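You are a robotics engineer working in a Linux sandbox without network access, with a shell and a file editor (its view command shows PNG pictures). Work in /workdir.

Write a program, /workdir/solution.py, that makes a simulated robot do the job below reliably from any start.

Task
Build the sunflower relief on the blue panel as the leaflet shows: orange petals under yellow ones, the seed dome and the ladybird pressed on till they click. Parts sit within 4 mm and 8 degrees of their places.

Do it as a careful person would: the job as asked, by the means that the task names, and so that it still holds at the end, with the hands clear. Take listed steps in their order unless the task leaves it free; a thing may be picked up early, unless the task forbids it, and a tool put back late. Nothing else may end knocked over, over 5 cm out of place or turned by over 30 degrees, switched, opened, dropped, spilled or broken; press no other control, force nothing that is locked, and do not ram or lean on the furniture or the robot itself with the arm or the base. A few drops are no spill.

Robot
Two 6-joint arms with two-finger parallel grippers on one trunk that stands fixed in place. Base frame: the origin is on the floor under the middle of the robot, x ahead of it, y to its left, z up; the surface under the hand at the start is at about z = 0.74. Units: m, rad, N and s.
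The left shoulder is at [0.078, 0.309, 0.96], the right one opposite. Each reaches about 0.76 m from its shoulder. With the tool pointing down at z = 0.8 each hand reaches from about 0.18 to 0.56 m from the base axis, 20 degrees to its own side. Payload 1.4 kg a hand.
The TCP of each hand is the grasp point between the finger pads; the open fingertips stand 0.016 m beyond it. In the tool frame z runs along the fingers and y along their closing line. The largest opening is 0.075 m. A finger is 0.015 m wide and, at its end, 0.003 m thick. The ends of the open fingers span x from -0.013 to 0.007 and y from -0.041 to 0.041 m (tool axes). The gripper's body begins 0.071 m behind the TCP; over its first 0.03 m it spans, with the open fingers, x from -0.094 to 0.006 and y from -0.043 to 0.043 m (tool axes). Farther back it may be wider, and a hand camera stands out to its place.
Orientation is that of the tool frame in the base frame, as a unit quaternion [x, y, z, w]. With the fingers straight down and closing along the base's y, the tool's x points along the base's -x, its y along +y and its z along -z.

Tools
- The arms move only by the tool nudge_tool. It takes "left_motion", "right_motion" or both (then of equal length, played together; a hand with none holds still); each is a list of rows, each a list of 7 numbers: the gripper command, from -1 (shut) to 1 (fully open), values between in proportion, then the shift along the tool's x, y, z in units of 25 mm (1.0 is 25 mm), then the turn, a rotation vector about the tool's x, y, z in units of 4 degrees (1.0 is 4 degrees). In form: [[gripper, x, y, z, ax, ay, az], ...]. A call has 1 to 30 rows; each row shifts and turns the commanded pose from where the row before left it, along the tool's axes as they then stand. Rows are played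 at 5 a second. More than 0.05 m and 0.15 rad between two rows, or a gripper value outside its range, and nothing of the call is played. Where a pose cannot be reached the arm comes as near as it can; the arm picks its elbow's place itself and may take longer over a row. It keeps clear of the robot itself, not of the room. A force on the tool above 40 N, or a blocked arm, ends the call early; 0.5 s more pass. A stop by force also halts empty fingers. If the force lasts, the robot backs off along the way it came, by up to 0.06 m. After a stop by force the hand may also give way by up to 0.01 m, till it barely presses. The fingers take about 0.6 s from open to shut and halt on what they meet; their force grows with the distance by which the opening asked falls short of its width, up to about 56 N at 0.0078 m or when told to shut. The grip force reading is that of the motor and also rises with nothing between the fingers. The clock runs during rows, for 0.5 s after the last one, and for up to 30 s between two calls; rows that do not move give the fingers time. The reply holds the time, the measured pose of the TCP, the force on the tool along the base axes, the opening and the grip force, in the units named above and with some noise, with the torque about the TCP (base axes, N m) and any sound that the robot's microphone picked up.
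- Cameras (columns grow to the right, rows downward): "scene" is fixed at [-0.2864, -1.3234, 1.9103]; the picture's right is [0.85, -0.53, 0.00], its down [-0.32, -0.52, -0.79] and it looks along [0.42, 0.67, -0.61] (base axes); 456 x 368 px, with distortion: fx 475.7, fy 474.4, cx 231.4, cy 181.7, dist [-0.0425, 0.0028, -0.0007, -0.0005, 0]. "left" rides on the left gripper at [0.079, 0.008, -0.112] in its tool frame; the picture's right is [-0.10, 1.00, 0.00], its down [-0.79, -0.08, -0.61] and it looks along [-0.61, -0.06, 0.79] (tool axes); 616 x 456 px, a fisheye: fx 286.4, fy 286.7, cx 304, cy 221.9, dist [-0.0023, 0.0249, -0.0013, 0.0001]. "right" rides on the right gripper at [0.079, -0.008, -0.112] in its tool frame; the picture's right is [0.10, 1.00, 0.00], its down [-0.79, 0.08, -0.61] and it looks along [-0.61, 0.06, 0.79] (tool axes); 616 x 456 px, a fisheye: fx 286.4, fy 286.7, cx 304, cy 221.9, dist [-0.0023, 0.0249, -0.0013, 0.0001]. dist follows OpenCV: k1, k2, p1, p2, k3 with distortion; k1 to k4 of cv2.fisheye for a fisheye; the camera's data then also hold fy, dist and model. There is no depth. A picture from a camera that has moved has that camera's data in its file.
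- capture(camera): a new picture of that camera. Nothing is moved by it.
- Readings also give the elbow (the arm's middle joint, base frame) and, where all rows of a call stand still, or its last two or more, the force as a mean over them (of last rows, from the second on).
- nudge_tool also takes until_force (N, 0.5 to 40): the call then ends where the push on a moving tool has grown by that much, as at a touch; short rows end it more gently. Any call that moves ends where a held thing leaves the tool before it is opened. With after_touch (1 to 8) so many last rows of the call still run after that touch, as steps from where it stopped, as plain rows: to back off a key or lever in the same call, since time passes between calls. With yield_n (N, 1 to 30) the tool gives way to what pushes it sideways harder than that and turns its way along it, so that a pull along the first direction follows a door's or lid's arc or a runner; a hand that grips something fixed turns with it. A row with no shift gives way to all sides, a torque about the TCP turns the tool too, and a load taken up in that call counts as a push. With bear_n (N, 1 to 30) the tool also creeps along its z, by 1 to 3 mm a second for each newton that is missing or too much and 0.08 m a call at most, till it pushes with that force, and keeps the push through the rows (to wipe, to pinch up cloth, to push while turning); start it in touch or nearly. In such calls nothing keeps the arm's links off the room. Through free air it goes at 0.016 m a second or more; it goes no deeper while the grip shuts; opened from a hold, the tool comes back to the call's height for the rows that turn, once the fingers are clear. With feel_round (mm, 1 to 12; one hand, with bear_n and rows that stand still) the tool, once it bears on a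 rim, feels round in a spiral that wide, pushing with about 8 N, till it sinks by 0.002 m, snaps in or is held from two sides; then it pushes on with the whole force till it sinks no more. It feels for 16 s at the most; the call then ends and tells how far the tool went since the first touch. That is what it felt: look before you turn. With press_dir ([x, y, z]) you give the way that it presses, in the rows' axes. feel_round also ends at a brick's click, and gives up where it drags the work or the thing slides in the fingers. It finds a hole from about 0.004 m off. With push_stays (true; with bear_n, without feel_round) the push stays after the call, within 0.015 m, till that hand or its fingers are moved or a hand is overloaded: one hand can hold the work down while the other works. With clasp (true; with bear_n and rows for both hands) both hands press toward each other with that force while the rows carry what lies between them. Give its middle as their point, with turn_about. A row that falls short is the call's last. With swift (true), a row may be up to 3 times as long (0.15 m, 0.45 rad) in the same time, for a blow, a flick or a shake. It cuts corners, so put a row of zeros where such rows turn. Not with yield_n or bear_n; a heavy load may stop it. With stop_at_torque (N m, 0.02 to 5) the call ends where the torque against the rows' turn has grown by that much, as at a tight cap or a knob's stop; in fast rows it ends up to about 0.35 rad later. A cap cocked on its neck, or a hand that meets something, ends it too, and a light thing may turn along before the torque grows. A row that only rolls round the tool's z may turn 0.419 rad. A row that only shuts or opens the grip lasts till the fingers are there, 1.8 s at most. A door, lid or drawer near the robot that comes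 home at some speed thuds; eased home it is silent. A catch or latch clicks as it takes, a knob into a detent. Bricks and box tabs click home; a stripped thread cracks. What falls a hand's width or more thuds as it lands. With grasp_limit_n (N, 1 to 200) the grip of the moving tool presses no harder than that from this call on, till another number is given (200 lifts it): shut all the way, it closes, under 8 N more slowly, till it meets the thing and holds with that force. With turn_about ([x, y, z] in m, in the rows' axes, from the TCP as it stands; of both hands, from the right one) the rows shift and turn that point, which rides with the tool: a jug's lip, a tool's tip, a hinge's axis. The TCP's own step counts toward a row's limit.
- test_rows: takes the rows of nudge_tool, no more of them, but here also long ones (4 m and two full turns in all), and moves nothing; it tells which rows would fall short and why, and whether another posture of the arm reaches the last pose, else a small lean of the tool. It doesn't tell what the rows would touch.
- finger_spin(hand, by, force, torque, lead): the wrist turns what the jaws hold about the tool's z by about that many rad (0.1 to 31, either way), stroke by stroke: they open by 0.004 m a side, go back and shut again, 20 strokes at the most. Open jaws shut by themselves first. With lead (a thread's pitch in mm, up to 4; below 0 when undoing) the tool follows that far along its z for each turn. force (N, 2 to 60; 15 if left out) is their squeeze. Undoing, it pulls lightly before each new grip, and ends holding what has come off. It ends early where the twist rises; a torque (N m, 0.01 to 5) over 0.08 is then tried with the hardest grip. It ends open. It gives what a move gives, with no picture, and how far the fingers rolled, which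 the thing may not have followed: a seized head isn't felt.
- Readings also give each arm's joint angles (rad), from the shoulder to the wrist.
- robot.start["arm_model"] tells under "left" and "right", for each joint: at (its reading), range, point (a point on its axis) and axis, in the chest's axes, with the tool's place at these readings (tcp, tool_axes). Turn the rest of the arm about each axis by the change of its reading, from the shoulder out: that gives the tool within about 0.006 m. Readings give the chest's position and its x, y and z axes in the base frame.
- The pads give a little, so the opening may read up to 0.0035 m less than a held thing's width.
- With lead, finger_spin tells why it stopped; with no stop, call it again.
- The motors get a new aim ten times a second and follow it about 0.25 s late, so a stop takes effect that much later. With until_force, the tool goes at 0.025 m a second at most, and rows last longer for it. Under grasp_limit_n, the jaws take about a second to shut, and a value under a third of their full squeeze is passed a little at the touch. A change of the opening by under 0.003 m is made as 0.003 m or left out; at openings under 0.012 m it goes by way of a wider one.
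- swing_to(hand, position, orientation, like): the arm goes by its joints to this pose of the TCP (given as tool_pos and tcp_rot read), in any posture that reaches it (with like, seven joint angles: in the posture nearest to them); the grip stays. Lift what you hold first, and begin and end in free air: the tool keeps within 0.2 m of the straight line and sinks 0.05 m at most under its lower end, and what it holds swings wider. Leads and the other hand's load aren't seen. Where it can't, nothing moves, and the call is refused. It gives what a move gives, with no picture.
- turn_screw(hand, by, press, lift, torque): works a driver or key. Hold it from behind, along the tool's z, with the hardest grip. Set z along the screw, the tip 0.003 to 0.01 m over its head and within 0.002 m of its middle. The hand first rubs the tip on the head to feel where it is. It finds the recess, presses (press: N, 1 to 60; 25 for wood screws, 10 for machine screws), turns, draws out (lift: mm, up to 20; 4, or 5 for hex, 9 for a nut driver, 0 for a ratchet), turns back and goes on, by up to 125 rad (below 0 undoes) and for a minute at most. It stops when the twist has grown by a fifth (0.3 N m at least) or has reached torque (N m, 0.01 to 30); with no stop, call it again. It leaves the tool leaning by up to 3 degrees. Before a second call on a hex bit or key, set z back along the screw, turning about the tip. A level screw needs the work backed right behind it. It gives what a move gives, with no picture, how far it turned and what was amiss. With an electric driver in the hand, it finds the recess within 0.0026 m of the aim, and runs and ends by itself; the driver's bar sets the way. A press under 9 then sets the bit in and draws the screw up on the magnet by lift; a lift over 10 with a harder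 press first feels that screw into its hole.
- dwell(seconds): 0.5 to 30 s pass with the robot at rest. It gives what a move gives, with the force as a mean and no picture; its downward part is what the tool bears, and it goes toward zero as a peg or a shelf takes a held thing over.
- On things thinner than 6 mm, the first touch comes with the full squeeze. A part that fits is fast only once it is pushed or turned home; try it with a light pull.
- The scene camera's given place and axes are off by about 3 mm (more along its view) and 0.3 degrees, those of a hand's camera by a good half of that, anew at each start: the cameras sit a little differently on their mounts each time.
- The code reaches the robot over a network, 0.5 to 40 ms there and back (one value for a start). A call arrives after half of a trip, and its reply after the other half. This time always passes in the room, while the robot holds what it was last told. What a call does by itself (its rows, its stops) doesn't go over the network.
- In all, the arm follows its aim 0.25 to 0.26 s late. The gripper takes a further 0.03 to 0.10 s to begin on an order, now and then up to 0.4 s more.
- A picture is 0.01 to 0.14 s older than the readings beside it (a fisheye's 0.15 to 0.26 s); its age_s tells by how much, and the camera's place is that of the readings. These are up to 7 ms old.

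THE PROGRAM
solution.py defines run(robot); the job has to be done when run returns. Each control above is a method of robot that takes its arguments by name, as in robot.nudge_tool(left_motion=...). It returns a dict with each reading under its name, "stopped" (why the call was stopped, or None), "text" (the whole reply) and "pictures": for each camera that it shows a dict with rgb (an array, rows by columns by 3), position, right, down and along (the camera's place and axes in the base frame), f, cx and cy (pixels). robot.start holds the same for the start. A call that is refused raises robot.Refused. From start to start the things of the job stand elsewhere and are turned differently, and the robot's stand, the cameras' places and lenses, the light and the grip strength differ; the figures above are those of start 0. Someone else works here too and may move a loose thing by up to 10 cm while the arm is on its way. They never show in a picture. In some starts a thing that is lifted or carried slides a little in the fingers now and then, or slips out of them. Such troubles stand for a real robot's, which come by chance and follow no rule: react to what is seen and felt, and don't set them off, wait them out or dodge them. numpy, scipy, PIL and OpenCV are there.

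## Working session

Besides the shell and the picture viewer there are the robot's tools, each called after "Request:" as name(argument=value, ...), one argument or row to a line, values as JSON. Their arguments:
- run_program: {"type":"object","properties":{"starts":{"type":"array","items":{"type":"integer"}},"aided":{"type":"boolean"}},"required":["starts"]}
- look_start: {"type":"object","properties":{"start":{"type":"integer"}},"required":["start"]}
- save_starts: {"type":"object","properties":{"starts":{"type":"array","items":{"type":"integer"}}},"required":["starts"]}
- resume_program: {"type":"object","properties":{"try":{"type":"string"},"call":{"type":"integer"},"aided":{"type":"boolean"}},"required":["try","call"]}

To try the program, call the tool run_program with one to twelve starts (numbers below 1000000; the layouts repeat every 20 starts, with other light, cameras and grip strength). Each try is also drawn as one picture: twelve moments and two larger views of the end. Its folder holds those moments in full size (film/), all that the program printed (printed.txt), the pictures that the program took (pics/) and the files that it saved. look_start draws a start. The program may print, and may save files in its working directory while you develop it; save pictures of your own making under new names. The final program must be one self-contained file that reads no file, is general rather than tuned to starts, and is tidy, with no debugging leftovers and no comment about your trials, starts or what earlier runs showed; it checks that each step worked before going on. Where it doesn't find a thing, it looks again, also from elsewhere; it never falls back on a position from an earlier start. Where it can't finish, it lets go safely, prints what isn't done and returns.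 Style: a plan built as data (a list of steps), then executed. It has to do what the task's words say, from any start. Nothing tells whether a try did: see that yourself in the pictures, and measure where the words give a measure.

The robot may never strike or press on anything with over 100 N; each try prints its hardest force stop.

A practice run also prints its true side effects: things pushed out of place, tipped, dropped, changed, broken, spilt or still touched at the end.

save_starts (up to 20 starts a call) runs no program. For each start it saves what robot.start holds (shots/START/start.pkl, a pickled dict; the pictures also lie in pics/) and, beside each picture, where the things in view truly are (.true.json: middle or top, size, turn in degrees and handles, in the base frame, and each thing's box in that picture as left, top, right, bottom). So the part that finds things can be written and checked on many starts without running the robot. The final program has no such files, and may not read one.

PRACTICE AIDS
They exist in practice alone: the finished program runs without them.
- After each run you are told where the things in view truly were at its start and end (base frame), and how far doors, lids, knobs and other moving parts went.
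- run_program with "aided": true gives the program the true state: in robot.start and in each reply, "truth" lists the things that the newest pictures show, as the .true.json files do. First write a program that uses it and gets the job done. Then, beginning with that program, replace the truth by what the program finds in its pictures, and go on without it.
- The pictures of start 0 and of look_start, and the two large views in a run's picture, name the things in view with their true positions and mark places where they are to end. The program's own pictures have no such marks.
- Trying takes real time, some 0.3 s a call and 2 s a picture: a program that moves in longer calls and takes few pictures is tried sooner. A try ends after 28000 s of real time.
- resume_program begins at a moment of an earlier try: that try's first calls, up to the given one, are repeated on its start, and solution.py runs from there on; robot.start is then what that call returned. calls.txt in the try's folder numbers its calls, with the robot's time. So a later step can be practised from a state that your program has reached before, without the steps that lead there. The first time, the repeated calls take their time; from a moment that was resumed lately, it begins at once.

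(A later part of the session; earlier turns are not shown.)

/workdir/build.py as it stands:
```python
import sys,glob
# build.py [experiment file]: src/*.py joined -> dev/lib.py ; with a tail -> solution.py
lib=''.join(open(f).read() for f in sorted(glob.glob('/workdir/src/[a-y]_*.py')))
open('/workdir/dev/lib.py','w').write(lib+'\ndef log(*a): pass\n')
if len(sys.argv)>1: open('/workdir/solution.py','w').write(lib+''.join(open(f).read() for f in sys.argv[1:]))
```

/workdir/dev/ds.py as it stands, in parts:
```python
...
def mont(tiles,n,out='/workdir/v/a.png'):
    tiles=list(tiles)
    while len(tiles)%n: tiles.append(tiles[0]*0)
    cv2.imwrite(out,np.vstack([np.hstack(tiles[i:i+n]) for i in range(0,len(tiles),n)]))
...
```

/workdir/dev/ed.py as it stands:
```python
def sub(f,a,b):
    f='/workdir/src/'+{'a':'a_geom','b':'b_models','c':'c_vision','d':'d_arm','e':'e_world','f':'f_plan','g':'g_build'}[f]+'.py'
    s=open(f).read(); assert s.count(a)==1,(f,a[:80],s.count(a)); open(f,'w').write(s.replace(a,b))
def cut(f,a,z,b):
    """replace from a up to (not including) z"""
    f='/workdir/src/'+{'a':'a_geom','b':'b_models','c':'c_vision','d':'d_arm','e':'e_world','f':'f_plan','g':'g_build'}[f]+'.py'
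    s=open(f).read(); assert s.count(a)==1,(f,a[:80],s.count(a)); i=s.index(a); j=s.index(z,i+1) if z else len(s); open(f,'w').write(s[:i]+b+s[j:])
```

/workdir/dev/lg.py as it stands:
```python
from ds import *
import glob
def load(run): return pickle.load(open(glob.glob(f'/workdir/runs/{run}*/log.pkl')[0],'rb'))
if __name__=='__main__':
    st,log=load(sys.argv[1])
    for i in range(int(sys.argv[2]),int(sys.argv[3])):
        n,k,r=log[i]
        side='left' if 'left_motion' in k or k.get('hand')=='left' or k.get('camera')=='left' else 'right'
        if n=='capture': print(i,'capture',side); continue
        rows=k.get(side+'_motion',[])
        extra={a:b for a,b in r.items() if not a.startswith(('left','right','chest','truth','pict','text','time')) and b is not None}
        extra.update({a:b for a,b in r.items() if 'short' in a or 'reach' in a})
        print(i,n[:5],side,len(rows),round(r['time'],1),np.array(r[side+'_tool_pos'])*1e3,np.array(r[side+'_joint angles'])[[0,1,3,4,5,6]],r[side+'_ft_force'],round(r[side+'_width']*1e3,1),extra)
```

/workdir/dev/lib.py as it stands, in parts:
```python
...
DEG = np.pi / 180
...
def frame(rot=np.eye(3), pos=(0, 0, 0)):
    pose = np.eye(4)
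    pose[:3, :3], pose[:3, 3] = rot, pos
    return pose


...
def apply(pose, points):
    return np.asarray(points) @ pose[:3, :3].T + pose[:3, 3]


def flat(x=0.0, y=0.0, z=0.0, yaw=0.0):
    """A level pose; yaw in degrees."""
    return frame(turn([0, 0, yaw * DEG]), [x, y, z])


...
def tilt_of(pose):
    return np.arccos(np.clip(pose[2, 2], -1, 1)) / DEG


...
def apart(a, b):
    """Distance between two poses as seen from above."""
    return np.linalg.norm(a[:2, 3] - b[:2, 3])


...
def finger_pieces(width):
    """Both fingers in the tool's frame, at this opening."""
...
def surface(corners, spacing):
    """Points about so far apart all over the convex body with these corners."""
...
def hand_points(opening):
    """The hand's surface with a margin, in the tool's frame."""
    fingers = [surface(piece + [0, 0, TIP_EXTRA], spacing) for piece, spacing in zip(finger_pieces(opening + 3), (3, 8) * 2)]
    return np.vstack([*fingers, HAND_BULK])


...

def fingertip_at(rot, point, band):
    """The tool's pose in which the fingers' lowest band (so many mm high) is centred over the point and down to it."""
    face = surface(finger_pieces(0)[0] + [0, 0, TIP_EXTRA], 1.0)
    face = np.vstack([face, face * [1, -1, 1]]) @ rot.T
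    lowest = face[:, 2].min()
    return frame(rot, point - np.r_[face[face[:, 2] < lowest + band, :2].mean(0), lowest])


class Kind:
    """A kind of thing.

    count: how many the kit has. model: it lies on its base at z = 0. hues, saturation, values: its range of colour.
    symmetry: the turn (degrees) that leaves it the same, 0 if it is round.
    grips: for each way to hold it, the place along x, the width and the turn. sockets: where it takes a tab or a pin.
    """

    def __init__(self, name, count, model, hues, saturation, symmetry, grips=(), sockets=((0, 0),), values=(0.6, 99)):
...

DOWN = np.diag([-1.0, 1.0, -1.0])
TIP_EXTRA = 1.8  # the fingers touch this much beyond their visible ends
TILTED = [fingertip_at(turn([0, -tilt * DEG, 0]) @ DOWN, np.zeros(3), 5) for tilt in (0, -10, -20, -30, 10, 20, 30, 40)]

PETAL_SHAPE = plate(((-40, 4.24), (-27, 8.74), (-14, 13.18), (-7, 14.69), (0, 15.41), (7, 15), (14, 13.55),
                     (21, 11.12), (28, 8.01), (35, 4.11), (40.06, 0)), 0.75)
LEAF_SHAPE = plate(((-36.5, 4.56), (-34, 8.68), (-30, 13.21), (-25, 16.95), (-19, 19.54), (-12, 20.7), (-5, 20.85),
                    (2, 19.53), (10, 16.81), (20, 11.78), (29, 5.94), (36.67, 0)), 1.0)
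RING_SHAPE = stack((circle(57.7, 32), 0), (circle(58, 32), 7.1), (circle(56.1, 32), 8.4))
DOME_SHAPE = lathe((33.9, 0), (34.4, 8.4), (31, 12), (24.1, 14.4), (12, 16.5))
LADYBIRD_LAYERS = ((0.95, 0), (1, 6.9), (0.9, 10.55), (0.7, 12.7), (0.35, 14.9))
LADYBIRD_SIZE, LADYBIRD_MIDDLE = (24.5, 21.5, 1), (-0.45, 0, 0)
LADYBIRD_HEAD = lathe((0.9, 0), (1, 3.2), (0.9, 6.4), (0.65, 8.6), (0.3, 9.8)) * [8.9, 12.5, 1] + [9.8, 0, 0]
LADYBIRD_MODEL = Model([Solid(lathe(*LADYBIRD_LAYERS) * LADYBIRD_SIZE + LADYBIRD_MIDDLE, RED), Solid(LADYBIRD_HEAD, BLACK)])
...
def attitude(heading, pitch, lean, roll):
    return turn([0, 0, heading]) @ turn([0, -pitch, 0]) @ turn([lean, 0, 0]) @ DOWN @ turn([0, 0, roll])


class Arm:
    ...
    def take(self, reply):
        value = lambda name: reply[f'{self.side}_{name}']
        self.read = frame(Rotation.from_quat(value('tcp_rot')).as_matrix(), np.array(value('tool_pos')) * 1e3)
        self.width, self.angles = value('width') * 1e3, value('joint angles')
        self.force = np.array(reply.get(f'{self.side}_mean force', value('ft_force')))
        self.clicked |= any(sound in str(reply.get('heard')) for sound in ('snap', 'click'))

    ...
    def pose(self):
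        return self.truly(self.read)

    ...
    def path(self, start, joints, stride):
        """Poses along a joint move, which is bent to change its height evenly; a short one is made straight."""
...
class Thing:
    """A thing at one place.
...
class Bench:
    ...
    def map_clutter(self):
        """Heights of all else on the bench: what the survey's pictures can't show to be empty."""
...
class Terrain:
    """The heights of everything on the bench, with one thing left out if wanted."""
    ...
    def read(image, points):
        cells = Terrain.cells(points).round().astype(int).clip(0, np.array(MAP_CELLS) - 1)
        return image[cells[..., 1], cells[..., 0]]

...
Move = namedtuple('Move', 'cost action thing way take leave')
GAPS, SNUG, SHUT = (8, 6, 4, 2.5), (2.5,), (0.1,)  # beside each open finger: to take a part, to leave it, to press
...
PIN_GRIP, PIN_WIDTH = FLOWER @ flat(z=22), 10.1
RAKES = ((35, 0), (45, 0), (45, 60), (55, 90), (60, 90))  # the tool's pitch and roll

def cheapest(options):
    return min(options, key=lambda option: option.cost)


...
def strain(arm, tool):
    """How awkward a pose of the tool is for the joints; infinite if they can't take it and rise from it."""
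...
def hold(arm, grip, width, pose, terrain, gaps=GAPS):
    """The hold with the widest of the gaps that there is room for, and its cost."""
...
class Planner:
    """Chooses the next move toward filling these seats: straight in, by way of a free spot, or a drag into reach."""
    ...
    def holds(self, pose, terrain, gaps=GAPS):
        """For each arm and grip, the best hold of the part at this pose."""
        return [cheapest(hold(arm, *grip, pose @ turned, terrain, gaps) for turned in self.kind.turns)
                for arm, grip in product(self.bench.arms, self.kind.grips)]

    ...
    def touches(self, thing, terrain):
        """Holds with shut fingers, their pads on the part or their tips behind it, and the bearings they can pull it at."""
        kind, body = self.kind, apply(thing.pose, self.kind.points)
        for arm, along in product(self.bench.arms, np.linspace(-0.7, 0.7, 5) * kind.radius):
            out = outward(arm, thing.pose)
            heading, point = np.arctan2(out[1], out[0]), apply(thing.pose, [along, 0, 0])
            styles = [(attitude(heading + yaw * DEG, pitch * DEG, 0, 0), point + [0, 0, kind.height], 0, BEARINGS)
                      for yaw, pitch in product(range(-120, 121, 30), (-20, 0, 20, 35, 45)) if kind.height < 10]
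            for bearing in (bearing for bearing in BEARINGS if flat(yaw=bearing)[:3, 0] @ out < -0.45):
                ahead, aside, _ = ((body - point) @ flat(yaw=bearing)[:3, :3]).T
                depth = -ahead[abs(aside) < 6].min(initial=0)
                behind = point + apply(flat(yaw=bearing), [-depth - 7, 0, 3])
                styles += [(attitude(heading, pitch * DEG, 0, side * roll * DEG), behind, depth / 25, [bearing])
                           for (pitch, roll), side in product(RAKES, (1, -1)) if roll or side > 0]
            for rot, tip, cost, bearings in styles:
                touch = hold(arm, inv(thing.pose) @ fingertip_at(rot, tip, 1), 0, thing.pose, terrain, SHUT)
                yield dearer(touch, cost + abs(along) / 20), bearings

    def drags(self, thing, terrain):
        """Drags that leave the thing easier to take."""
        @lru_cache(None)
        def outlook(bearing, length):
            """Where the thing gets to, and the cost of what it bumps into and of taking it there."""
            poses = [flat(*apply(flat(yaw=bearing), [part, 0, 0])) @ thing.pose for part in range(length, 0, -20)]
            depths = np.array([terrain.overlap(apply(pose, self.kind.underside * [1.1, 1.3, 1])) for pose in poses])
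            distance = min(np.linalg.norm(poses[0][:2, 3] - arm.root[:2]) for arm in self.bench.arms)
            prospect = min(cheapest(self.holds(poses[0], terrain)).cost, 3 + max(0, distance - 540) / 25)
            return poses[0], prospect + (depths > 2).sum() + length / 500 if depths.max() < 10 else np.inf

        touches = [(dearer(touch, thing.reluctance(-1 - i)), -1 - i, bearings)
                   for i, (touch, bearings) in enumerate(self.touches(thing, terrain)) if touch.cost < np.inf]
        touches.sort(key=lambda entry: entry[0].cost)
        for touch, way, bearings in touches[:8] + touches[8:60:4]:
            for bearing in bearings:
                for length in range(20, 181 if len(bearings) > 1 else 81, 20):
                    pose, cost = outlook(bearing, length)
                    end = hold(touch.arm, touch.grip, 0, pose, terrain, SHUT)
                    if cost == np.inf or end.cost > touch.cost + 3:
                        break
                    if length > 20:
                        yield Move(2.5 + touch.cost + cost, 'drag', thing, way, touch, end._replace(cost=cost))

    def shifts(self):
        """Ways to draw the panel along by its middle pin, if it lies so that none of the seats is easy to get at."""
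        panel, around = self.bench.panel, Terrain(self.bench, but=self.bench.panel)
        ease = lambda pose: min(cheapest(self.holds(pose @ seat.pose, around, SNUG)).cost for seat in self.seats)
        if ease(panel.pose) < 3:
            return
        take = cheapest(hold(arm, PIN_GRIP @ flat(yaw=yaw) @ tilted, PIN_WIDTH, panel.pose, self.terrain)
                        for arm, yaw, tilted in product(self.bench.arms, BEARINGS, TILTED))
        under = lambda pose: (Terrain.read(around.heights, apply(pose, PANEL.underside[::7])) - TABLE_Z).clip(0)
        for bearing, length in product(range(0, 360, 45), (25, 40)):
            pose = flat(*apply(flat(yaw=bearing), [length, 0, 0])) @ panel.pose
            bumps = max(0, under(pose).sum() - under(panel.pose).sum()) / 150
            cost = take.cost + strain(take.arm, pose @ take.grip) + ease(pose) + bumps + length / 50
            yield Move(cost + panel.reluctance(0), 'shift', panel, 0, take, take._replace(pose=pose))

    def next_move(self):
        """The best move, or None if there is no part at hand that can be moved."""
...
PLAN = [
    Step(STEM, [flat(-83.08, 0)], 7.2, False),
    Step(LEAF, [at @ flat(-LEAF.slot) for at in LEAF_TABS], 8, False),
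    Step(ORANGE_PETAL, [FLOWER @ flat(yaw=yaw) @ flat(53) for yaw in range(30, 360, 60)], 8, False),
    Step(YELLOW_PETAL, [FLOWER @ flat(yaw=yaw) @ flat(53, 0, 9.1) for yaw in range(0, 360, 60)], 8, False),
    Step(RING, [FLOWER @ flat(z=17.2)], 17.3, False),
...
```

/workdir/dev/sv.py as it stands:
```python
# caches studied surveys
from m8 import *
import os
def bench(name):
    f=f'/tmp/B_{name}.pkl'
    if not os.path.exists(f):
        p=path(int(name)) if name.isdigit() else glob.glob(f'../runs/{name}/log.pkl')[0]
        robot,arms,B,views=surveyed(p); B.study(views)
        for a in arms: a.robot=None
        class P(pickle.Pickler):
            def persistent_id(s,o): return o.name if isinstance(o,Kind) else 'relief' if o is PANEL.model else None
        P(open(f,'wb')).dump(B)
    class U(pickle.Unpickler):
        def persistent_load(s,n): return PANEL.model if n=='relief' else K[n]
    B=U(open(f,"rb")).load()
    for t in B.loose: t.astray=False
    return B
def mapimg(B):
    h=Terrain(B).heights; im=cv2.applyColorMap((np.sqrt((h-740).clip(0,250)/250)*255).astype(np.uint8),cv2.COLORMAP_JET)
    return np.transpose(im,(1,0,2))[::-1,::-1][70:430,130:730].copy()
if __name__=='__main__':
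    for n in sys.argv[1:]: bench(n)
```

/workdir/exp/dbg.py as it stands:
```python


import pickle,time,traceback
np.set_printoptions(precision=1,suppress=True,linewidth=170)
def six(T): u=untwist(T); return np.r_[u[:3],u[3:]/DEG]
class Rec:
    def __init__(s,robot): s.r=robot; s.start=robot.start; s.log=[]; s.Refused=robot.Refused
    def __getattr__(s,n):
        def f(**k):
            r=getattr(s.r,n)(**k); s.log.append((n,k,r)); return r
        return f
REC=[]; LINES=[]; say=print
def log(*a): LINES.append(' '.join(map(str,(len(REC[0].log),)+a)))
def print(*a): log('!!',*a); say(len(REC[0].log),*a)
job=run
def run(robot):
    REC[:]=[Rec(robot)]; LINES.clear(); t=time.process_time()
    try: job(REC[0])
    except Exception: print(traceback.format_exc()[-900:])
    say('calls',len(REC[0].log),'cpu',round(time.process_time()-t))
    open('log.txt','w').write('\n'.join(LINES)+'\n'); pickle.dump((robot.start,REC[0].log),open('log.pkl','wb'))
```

```bash
cd /workdir/dev && cat p2.py; cp /tmp/map020_start4.png ../v/m4.png; python - <<'E'
import cv2,numpy as np
a=[cv2.imread(f'/tmp/map020_start{s}.png') for s in (4,0,16,8)]
cv2.imwrite('/workdir/v/a.png',np.vstack([np.hstack(a[:2]),np.hstack(a[2:])]))
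E
```

```text
from sv import *
B=bench(sys.argv[1]); B.map_clutter(); x,y=map(float,sys.argv[2:4]); th=min(B.loose,key=lambda t:apart(t.pose,flat(x,y)))
print(th.kind.name,th.pose[:2,3],yaw_of(th.pose),[a.errors*[1e3]*7 for a in B.arms][0][:0],[np.r_[a.errors[:6]/DEG,a.errors[6]] for a in B.arms])
step=[s for s in PLAN if s.kind is th.kind][0]; P=Planner(B,th.kind,[Thing(th.kind,p) for p in step.seats]); T=Terrain(B,but=th)
print('holds',np.array([h.cost for h in P.holds(th.pose,T)]))
L=[]; t0=time.time()
for t,ways in P.touches(th,T):
    tool=th.pose@t.grip; pts=apply(tool,hand_points(0.2)); d=T.read(T.heights,pts)-pts[:,2]
    L.append((strain(t.arm,tool),t.cost,t.arm.side,len(ways),t.arm.readings(tool),tilt_of(tool),d.max(),pts[d.argmax()],t.arm.room(tool)))
for l in sorted(L,key=lambda l:(l[0]==np.inf,l[1],-l[-1]))[:3]: print(*l)
m=cheapest(list(P.drags(th,T))); print(m.cost,m.take.cost,m.leave.cost,m.leave.pose[:2,3],time.time()-t0)
cv2.imwrite('/workdir/v/a.png',mapimg(B))
```

View /workdir/v/a.png

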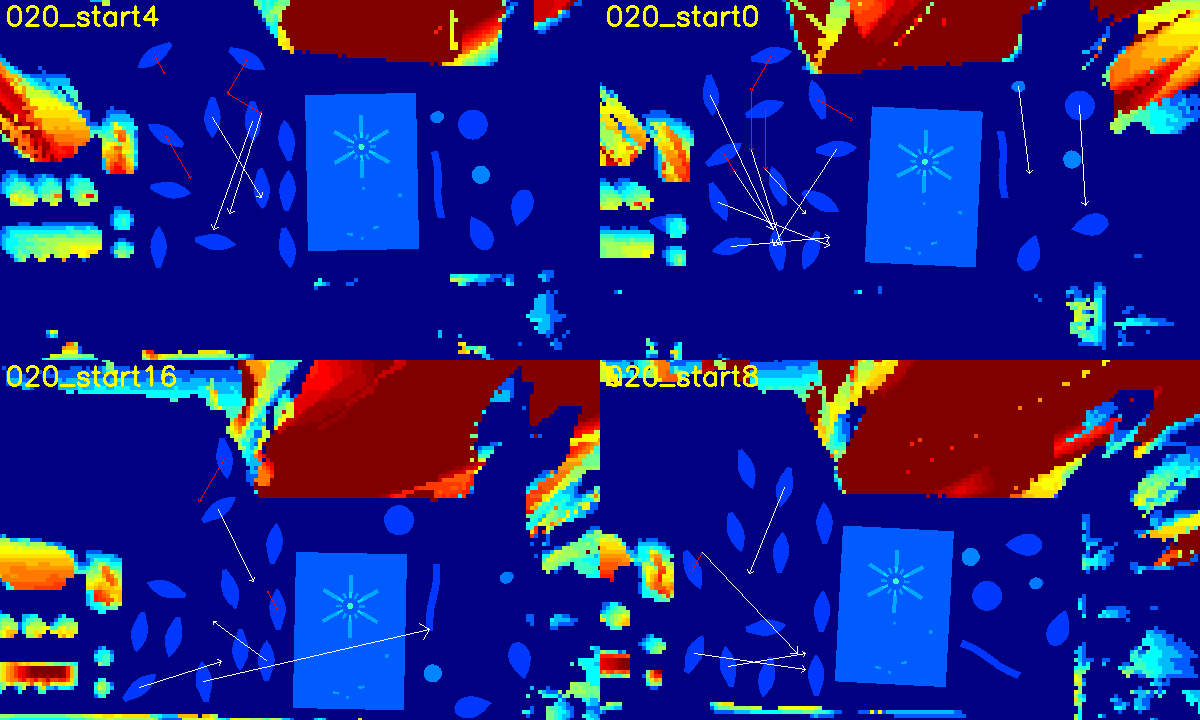

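```bash
cd /workdir/dev && cat > p3.py <<'E'
from sv import *
B=bench(sys.argv[1]); B.map_clutter(); x,y,x2,y2=map(float,sys.argv[2:6]); th=min(B.loose,key=lambda t:apart(t.pose,flat(x,y)))
th.pose[:2,3]=x2,y2; B.loose=[th]
step=[s for s in PLAN if s.kind is th.kind][0]; P=Planner(B,th.kind,[Thing(th.kind,p) for p in step.seats]); T=Terrain(B,but=th)
L=[]; t0=time.time()
for t,ways in P.touches(th,T):
    tool=th.pose@t.grip; pts=apply(tool,hand_points(0.2)); d=T.read(T.heights,pts)-pts[:,2]
    L.append((round(strain(t.arm,tool),2),round(t.cost,2),t.arm.side,ways,round(tilt_of(tool)),tool[:3,3].round(),round(d.max()),pts[d.argmax()].round(),T.read(T.heights,pts)[d.argmax()]))
print(len(L),sum(l[0]<9 for l in L),time.time()-t0)
for l in sorted(L,key=lambda l:(l[0]==np.inf,l[1],l[6]))[:14]: print(*l)
for m in sorted(P.drags(th,T),key=lambda m:m.cost)[:5]: print(m.cost,m.take.cost,m.leave.cost,m.leave.pose[:2,3],time.time()-t0)
print((T.heights[(800+170)//2:(800+300)//2:4,540//2:700//2:4]-740).astype(int))
E
python p3.py 020_start4 747 150 713 130; python - <<'E'
from lg import *
st,log=load('020_start4'); ims=[log[i][2]['pictures']['left']['rgb'][::-1,::-1,::-1] for i in (764,771)]
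mont([(255*(i/255)**.7).astype('uint8') for i in ims],2)
E
```

```text
770 96 9.214195728302002
0.44 1.23 left [180] 125 [727. 134. 755.] -2 [736. 124. 742.] 740.0
0.48 1.67 left [150] 120 [733. 116. 754.] -2 [743. 106. 742.] 740.0
0.44 1.68 left [210] 125 [727. 132. 755.] -2 [736. 123. 742.] 740.0
0.51 1.71 left [150] 125 [733. 115. 755.] -2 [742. 106. 742.] 740.0
0.48 1.72 left [210] 120 [726. 133. 754.] -2 [737. 123. 742.] 740.0
0.47 1.76 left [180] 125 [731. 122. 755.] -2 [740. 113. 742.] 740.0
0.48 1.77 left [180] 120 [730. 123. 754.] -2 [741. 113. 742.] 740.0
0.48 2.09 left [120] 120 [724.  94. 754.] -2 [734.  84. 742.] 740.0
0.52 2.13 left [120] 125 [724.  93. 755.] -2 [733.  83. 742.] 740.0
0.5 2.15 left [150] 120 [735. 108. 754.] -2 [745.  98. 742.] 740.0
0.48 2.23 left [210] 125 [731. 119. 755.] -2 [740. 109. 742.] 740.0
0.48 2.23 left [210] 120 [731. 119. 754.] -2 [741. 109. 742.] 740.0
0.48 2.23 left [120] 120 [725.  94. 754.] -2 [735.  84. 742.] 740.0
0.58 2.23 left [150] 125 [736. 107. 755.] -2 [745.  97. 742.] 740.0
[[  0   0   0   0   0   0   0   0   0   0   0   0   0   0   0   0   0   0   0   0]
 [  0   0   0   0   0   0   0   0   0   0   0   0   0   0   0   0   0   0   0   0]
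 [ 24  24  36  24  24  24  12  12  36   0   0   0   0   0   0   0   0   0   0   0]
 [ 84  72  84  72  72  60  48  48  36  36  24   0   0   0   0   0   0   0   0   0]
 [108  72  96 108 108  96  84  48  36  36  24  24   0   0   0   0   0   0   0   0]
 [156 132  96 108 108 156 144 144  48  36  24  24  12   0   0   0   0   0   0   0]
 [168 168 144 156  60 156 156 144  96  36  24  24  12   0   0   0   0   0   0   0]
 [144 144 132 156 108  48  96 132  96  96  24  24  12   0   0   0   0   0   0   0]
 [144 132 120 120  96  60  48  60  48  48  24  24  12  12   0   0   0   0   0   0]
 [120 132 120  96  96  60  48  48  36  24  24  12  12   0   0   0   0   0   0   0]
 [ 24 120 108  96  72  72  60  36  36  24  12   0   0   0   0   0   0   0   0   0]
 [  0   0   0   0   0   0  60  48  24   0   0   0   0   0   0   0   0   0   0   0]
 [  0   0   0   0   0   0   0  48  24  12   0   0   0   0   0   0   0   0   0   0]
 [  0   0   0   0   0   0  60  48  24  12   0   0   0   0   0   0   0   0   0   0]
 [  0   0   0   0   0 144 132 132 120  12  12  12  12   0   0   0   0   0   0   0]
 [  0   0   0   0 156 144 132 132 120 120 108  12  12   0   0   0   0   0   0   0]
 [  0   0   0   0 144 144 132 132 120 120 108  60  12  60  60   0   0   0   0   0]]
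```

View /workdir/v/a.png

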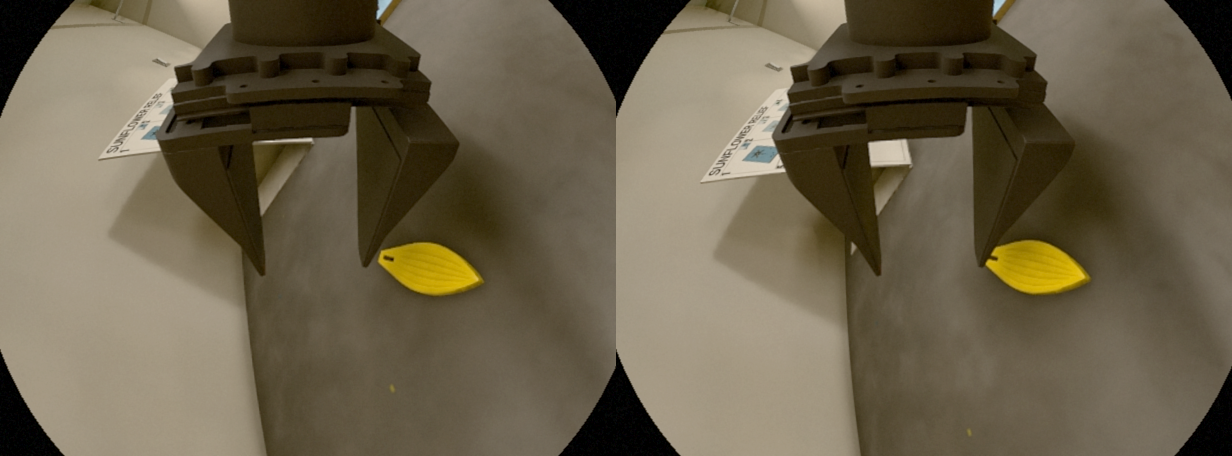

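```bash
cd /workdir/dev && python - <<'E'
from ed import *
cut('b','def fingertip_at(','class Kind:','''TIP_EXTRA = 1.8  # the fingers touch this much beyond their visible ends
SHUT_FINGERS = np.vstack([surface(piece + [0, 0, TIP_EXTRA], 1.0) for piece in finger_pieces(0)[::2]])


def fingertip_at(rot, point, band):
    """The tool's pose in which the fingers' lowest band (so many mm high) is centred over the point and down to it."""
    face = SHUT_FINGERS @ rot.T
    lowest = face[:, 2].min()
    return frame(rot, point - np.r_[face[face[:, 2] < lowest + band, :2].mean(0), lowest])


''')
sub('b',"DOWN = np.diag([-1.0, 1.0, -1.0])\nTIP_EXTRA = 1.8  # the fingers touch this much beyond their visible ends\n","DOWN = np.diag([-1.0, 1.0, -1.0])\n")
sub('f',"@ out < -0.45):","@ out < -0.15):")
sub('f',"RAKES = ((35, 0), (45, 0), (45, 60), (55, 90), (60, 90))  # the tool's pitch and roll","RAKES = ((0, 35, 0), (0, 45, 0), (0, 45, 60), (0, 55, 90), (0, 60, 90), (20, 50, 70), (-20, 50, 70))  # turn, pitch and roll")
sub('f',"""                styles += [(attitude(heading, pitch * DEG, 0, side * roll * DEG), behind, depth / 25, [bearing])
                           for (pitch, roll), side in product(RAKES, (1, -1)) if roll or side > 0]""",
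"""                styles += [(attitude(heading + yaw * DEG, pitch * DEG, 0, side * roll * DEG), behind, depth / 25, [bearing])
                           for (yaw, pitch, roll), side in product(RAKES, (1, -1)) if roll or side > 0]""")
sub('f',"touches[:8] + touches[8:60:4]","touches[:12] + touches[12:120:4]")
E
cd .. && python -c "
import sys; sys.path.insert(0,'dev'); import lib; print([t[:3,3] for t in lib.TILTED])"; python build.py && cd dev && python -c "
import lib; print([t[:3,3] for t in lib.TILTED])"; python p3.py 020_start4 747 150 713 130 | head -22;  export OMP_NUM_THREADS=1 OPENBLAS_NUM_THREADS=1; (python p1.py  020_start4 017_start4 > /tmp/o1 2>&1 & python p1.py 020_start0 017_start0 > /tmp/o2 2>&1; wait); cat /tmp/o1 /tmp/o2
```

```text
[array([-1.54396636e+00, -1.47915868e-15,  1.78000000e+01]), array([ 1.21114113e-02, -5.23871470e-16,  1.85714671e+01]), array([ 1.15539820e+00, -6.83976685e-17,  1.87786495e+01]), array([5.37094686e-01, 1.06187460e-15, 1.84152522e+01]), array([-2.67258624e+00,  3.60072332e-16,  1.86582912e+01]), array([-4.29038907e+00,  2.67074630e-16,  1.89496596e+01]), array([-5.53734826e+00,  1.82393783e-16,  1.86652522e+01]), array([-7.22493555e+00,  1.04491579e-16,  1.78137106e+01])]
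[array([-1.54396636e+00, -1.79991238e-15,  1.78000000e+01]), array([ 1.21114113e-02, -7.81440359e-16,  1.85714671e+01]), array([ 1.15539820e+00, -3.04974455e-16,  1.87786495e+01]), array([5.37094686e-01, 1.18722236e-15, 1.84152522e+01]), array([-2.67258624e+00,  2.35748920e-16,  1.86582912e+01]), array([-4.29038907e+00,  2.55301559e-16,  1.89496596e+01]), array([-5.53734826e+00,  1.25728731e-16,  1.86652522e+01]), array([-7.22493555e+00,  5.28835554e-17,  1.78137106e+01])]
1110 229 0.5426468849182129
0.44 1.23 left [180] 125 [727. 134. 755.] -2 [736. 124. 742.] 740.0
0.41 1.27 left [90] 130 [702. 104. 758.] -3 [711. 102. 743.] 740.0
0.48 1.67 left [150] 120 [733. 116. 754.] -2 [743. 106. 742.] 740.0
0.44 1.68 left [210] 125 [727. 132. 755.] -2 [736. 123. 742.] 740.0
0.51 1.71 left [150] 125 [733. 115. 755.] -2 [742. 106. 742.] 740.0
0.48 1.72 left [210] 120 [726. 133. 754.] -2 [737. 123. 742.] 740.0
0.47 1.76 left [180] 125 [731. 122. 755.] -2 [740. 113. 742.] 740.0
0.48 1.77 left [180] 120 [730. 123. 754.] -2 [741. 113. 742.] 740.0
0.66 1.85 left [150] 130 [734. 114. 758.] -3 [743. 112. 743.] 740.0
0.66 1.86 left [150] 130 [734. 115. 758.] -3 [743. 112. 743.] 740.0
0.43 1.87 left [90] 130 [710.  96. 758.] -3 [719.  94. 743.] 740.0
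0.45 1.88 left [90] 130 [710.  96. 758.] -3 [719.  94. 743.] 740.0
0.6 1.89 left [180] 130 [732. 122. 758.] -3 [741. 119. 743.] 740.0
0.48 2.09 left [120] 120 [724.  94. 754.] -2 [734.  84. 742.] 740.0
11.92327606747741 2.497836397469742 6.925439670007668 [673. 130.] 0.872412919998169
12.223488033527438 2.367852144721123 7.355635888806314 [678.36 110.  ] 0.8725845813751221
[[  0   0   0   0   0   0   0   0   0   0   0   0   0   0   0   0   0   0   0   0]
 [  0   0   0   0   0   0   0   0   0   0   0   0   0   0   0   0   0   0   0   0]
 [ 24  24  36  24  24  24  12  12  36   0   0   0   0   0   0   0   0   0   0   0]
 [ 84  72  84  72  72  60  48  48  36  36  24   0   0   0   0   0   0   0   0   0]
 [108  72  96 108 108  96  84  48  36  36  24  24   0   0   0   0   0   0   0   0]
020_start4 14s | stem: | leaf: | orange: sR30[0.7+0.9] rR40[0.3+2.2] dL35[0.3+0.3] [589. 128.]>[502.  78.] dR0[1.9+8.7] [740. -35.]>[671.   5.] dR45[1.6+0.7] [671.   5.]>[631. -64.] rR40[0.6+2.3] | yellow: rL40[0.4+1.5] dL0[1.2+8.5] [747. 150.]>[713. 130.] dL45[2.2+0.6] [713. 130.]>[557.  40.] rL30[0.2+2.1] | seed r: | seed d: | ladybi:
017_start4 32s | stem: | leaf: | orange: rL-10[0.1+1.6] rR40[0.3+1.9] dL35[0.3+0.3] [589. 127.]>[502.  77.] dR0[1.5+9.3] [741. -35.]>[701.  34.] dL15[1.6+8.4] [701.  34.]>[671.  86.] dL45[0.3+2.4] [671.  86.]>[491.  86.] rL0[0.1+1.9] | yellow: rL40[0.4+1.5] dL0[2.2+8.5] [748. 148.]>[713. 128.] NONE(1) | seed r: | seed d: | ladybi: sR30[0.7+0.8]
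020_start0 21s | stem: | leaf: | orange: rL40[0.3+1.8] rL40[0.7+1.9] dL20[0.1+0.2] [551. 211.]>[516. 191.] rL10[0.1+1.6] dL45[0.5+0.4] [660.  24.]>[620. -45.] sR40[0.3+1.7] dL0[1.7+7.0] [748. 116.]>[679. 156.] dL45[0.3+3.6] [679. 156.]>[559. 156.] rL-10[0.3+2.3] | yellow: rL0[0.0+1.1] rL30[0.2+1.4] dL35[0.3+0.4] [641. 129.]>[521. 129.] rL10[0.1+1.7] | seed r: rR40[0.3+1.4] | seed d: | ladybi: rR40[0.4+1.3]
017_start0 33s | stem: | leaf: | orange: rL40[0.3+1.8] rR-30[0.9+1.5] dL20[0.1+0.2] [550. 211.]>[516. 191.] rL20[0.2+2.9] dL45[0.5+0.4] [660.  25.]>[620. -45.] sR40[0.3+1.7] dL0[1.7+7.0] [748. 117.]>[679. 157.] dL45[0.3+3.6] [679. 157.]>[559. 157.] rL-10[0.3+1.9] | yellow: rL0[0.0+1.1] rL30[0.2+1.4] dL35[0.3+0.4] [640. 130.]>[520. 130.] rL10[0.1+1.7] | seed r: rR40[1.1+1.4] | seed d: | ladybi: rR40[0.4+1.3]
```

```bash
cd /workdir/dev && python - <<'E'
from ed import *
cut('f',"            for bearing in bearings:\n","    def shifts(","""            for bearing in bearings:
                worst = touch.cost
                for length in range(20, 181 if len(bearings) > 1 else 81, 20):
                    pose, cost = outlook(bearing, length)
                    end = hold(touch.arm, touch.grip, 0, pose, terrain, SHUT)
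                    worst = max(worst, end.cost)
                    if worst + cost == np.inf:
                        break
                    yield Move(2.5 + worst + cost + (length == 20), 'drag', thing, way, touch, end._replace(cost=cost))

""")
E
cd .. && python build.py && cd dev && cat > p4.py <<'E'
# far parts with noisy drags
from sv import *
rng=np.random.default_rng(1)
B=bench(sys.argv[1]); B.map_clutter(); x,y=map(float,sys.argv[2:4]); th0=min(B.loose,key=lambda t:apart(t.pose,flat(x,y)))
step=[s for s in PLAN if s.kind is th0.kind][0]
for trial in range(int(sys.argv[4])):
    th=Thing(th0.kind,th0.pose.copy()); out=[]; B.loose=[th]
    for n in range(9):
        m=Planner(B,th.kind,[Thing(th.kind,step.seats[trial%6])]).next_move()
        if m is None: out.append('NONE'); break
        if m.action!='drag': out.append(m.action); break
        p=m.take.pose.copy(); p[:2,3]+=(m.leave.pose-m.take.pose)[:2,3]*rng.uniform(.6,1.1)+rng.normal(0,4,2); p=p@flat(yaw=rng.normal(0,15))
        out.append(f'{m.take.arm.side[0]}[{m.take.cost:.1f},{m.cost-m.leave.cost-2.5:.1f}]>{p[0,3]:.0f},{p[1,3]:.0f}'); th=Thing(th.kind,p); B.loose=[th]
    print(sys.argv[1],*out,flush=True)
E
export OMP_NUM_THREADS=1 OPENBLAS_NUM_THREADS=1; (python p4.py 017_start4 748 148 8 > /tmp/o1 2>&1 & (python p4.py 020_start4 748 148 6; python p4.py 020_start0 748 116 4) > /tmp/o2 2>&1; wait); cat /tmp/o1 /tmp/o2
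```

```text
017_start4 l[2.2,3.0]>721,132 l[2.4,3.2]>697,115 l[1.6,2.4]>541,115 relay
017_start4 l[2.2,2.8]>720,131 l[2.7,3.3]>673,101 l[0.3,1.0]>555,106 relay
017_start4 l[2.2,2.3]>703,126 l[1.8,1.9]>581,134 l[0.3,0.4]>490,137 relay
017_start4 l[2.2,2.2]>711,132 l[2.4,3.4]>698,149 l[1.1,1.2]>622,16 l[0.3,0.4]>503,88 relay
017_start4 l[2.2,2.3]>711,132 l[2.5,2.6]>550,34 relay
017_start4 l[2.2,2.8]>728,132 l[2.8,3.4]>696,133 l[1.3,1.9]>503,138 relay
017_start4 l[2.2,3.0]>723,133 l[1.4,3.2]>695,133 l[1.3,2.1]>566,126 l[0.2,1.0]>536,105 l[0.1,1.0]>492,108 relay
017_start4 l[2.2,2.8]>726,140 l[2.4,4.0]>726,153 l[1.8,3.4]>721,167 l[2.1,3.7]>715,176 NONE
020_start4 l[1.2,2.1]>721,134 l[2.4,4.2]>708,132 l[2.1,3.0]>572,54 l[0.2,1.1]>541,52 relay
020_start4 l[1.2,1.9]>723,134 l[1.7,3.4]>705,149 l[1.5,2.1]>566,72 relay
020_start4 l[1.2,1.3]>724,145 l[1.4,2.5]>716,157 l[1.9,7.1]>694,167 l[0.7,0.8]>531,74 l[0.1,0.3]>487,100 relay
020_start4 l[1.2,1.3]>716,131 l[2.4,2.4]>679,115 l[0.6,0.7]>518,17 relay
020_start4 l[1.2,1.3]>727,134 l[2.6,2.7]>674,105 l[0.3,0.4]>502,110 relay
020_start4 l[1.2,1.8]>722,135 l[2.6,3.2]>569,50 relay
020_start0 l[1.3,1.7]>683,118 l[0.3,0.8]>564,115 relay
020_start0 l[1.3,1.7]>679,116 l[0.3,0.7]>556,114 relay
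020_start0 l[1.3,1.7]>694,113 l[0.5,0.8]>517,118 relay
020_start0 l[1.3,1.6]>654,116 l[0.3,0.6]>584,165 l[0.2,0.5]>533,167 relay
```

```bash
cd /workdir/dev && python - <<'E'
from ed import *
sub('f',"""            distance = min(np.linalg.norm(poses[0][:2, 3] - arm.root[:2]) for arm in self.bench.arms)
            prospect = min(cheapest(self.holds(poses[0], terrain)).cost, 3 + max(0, distance - 540) / 25)
""","""            near, far = sorted(np.linalg.norm(poses[0][:2, 3] - arm.root[:2]) for arm in self.bench.arms)
            prospect = min(cheapest(self.holds(poses[0], terrain)).cost, 3 + max(0, near - 540) / 25 + (far - near) / 80)
""")
E
cd .. && python build.py && cd dev; export OMP_NUM_THREADS=1 OPENBLAS_NUM_THREADS=1; (python p4.py 017_start4 748 148 12 > /tmp/o1 2>&1 & (python p4.py 020_start4 748 148 6; python p4.py 020_start4 740 -35 4; python p4.py 020_start0 748 116 4) > /tmp/o2 2>&1; wait); cat /tmp/o1 /tmp/o2; cd ..; python build.py exp/dbg.py
```

```text
017_start4 l[2.0,2.8]>717,90 l[2.1,2.9]>658,88 l[0.3,1.1]>519,88 relay
017_start4 l[2.0,2.6]>716,93 l[1.8,2.5]>608,90 l[0.2,0.9]>549,95 relay
017_start4 l[2.0,2.1]>697,73 l[1.1,1.3]>589,81 l[0.2,0.4]>478,84 relay
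017_start4 l[2.0,2.1]>706,89 l[1.4,1.4]>540,89 l[0.1,0.2]>495,114 relay
017_start4 l[2.0,2.1]>711,80 l[1.2,1.3]>639,43 l[0.3,0.4]>474,38 relay
017_start4 l[2.0,2.6]>725,102 l[2.3,2.9]>671,74 l[0.4,1.0]>521,79 relay
017_start4 l[2.0,2.8]>718,93 l[2.1,2.9]>639,50 l[0.3,1.1]>596,44 l[0.2,1.1]>544,73 l[0.1,1.0]>520,91 relay
017_start4 l[2.0,2.6]>722,111 l[2.2,2.9]>691,87 l[0.6,1.2]>567,13 relay
017_start4 l[2.0,2.1]>718,91 l[1.3,1.4]>668,60 l[0.4,0.5]>495,60 relay
017_start4 l[2.0,2.1]>717,88 l[1.2,1.3]>640,37 relay
017_start4 l[2.0,2.1]>712,89 l[1.6,1.8]>589,87 relay
017_start4 l[2.0,2.6]>709,79 l[1.2,1.8]>632,37 l[0.3,0.9]>503,37 seat
020_start4 l[1.2,2.1]>721,134 l[2.4,4.2]>708,132 l[2.1,3.0]>572,54 l[0.2,1.1]>541,52 relay
020_start4 l[1.2,1.9]>723,134 l[2.7,3.4]>683,71 l[0.5,1.2]>567,71 relay
020_start4 l[1.2,1.3]>724,145 l[1.4,2.5]>716,157 l[1.9,7.1]>694,167 l[0.7,0.8]>531,74 l[0.1,0.3]>487,100 relay
020_start4 l[1.2,1.3]>716,131 l[2.4,2.4]>679,115 l[0.6,0.7]>518,17 relay
020_start4 l[1.2,1.3]>727,134 l[2.6,2.7]>674,105 l[0.3,0.4]>502,110 relay
020_start4 l[1.2,1.8]>722,135 l[2.6,3.2]>569,50 relay
020_start4 r[1.9,2.6]>684,0 l[1.4,2.1]>626,-2 relay
020_start4 r[1.9,2.4]>681,-0 r[1.2,1.7]>619,-2 l[0.3,0.9]>537,42 relay
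020_start4 r[1.9,2.2]>672,9 l[1.1,1.4]>578,8 relay
020_start4 r[1.9,2.2]>694,0 l[1.5,1.8]>623,3 relay
020_start0 l[1.3,1.7]>683,118 l[0.3,0.8]>564,115 relay
020_start0 l[1.3,1.7]>679,116 l[0.3,0.7]>556,114 relay
020_start0 l[1.3,1.7]>694,113 l[0.5,0.8]>517,118 relay
020_start0 l[1.3,1.6]>654,116 l[0.3,0.6]>584,165 l[0.2,0.5]>533,167 relay
```

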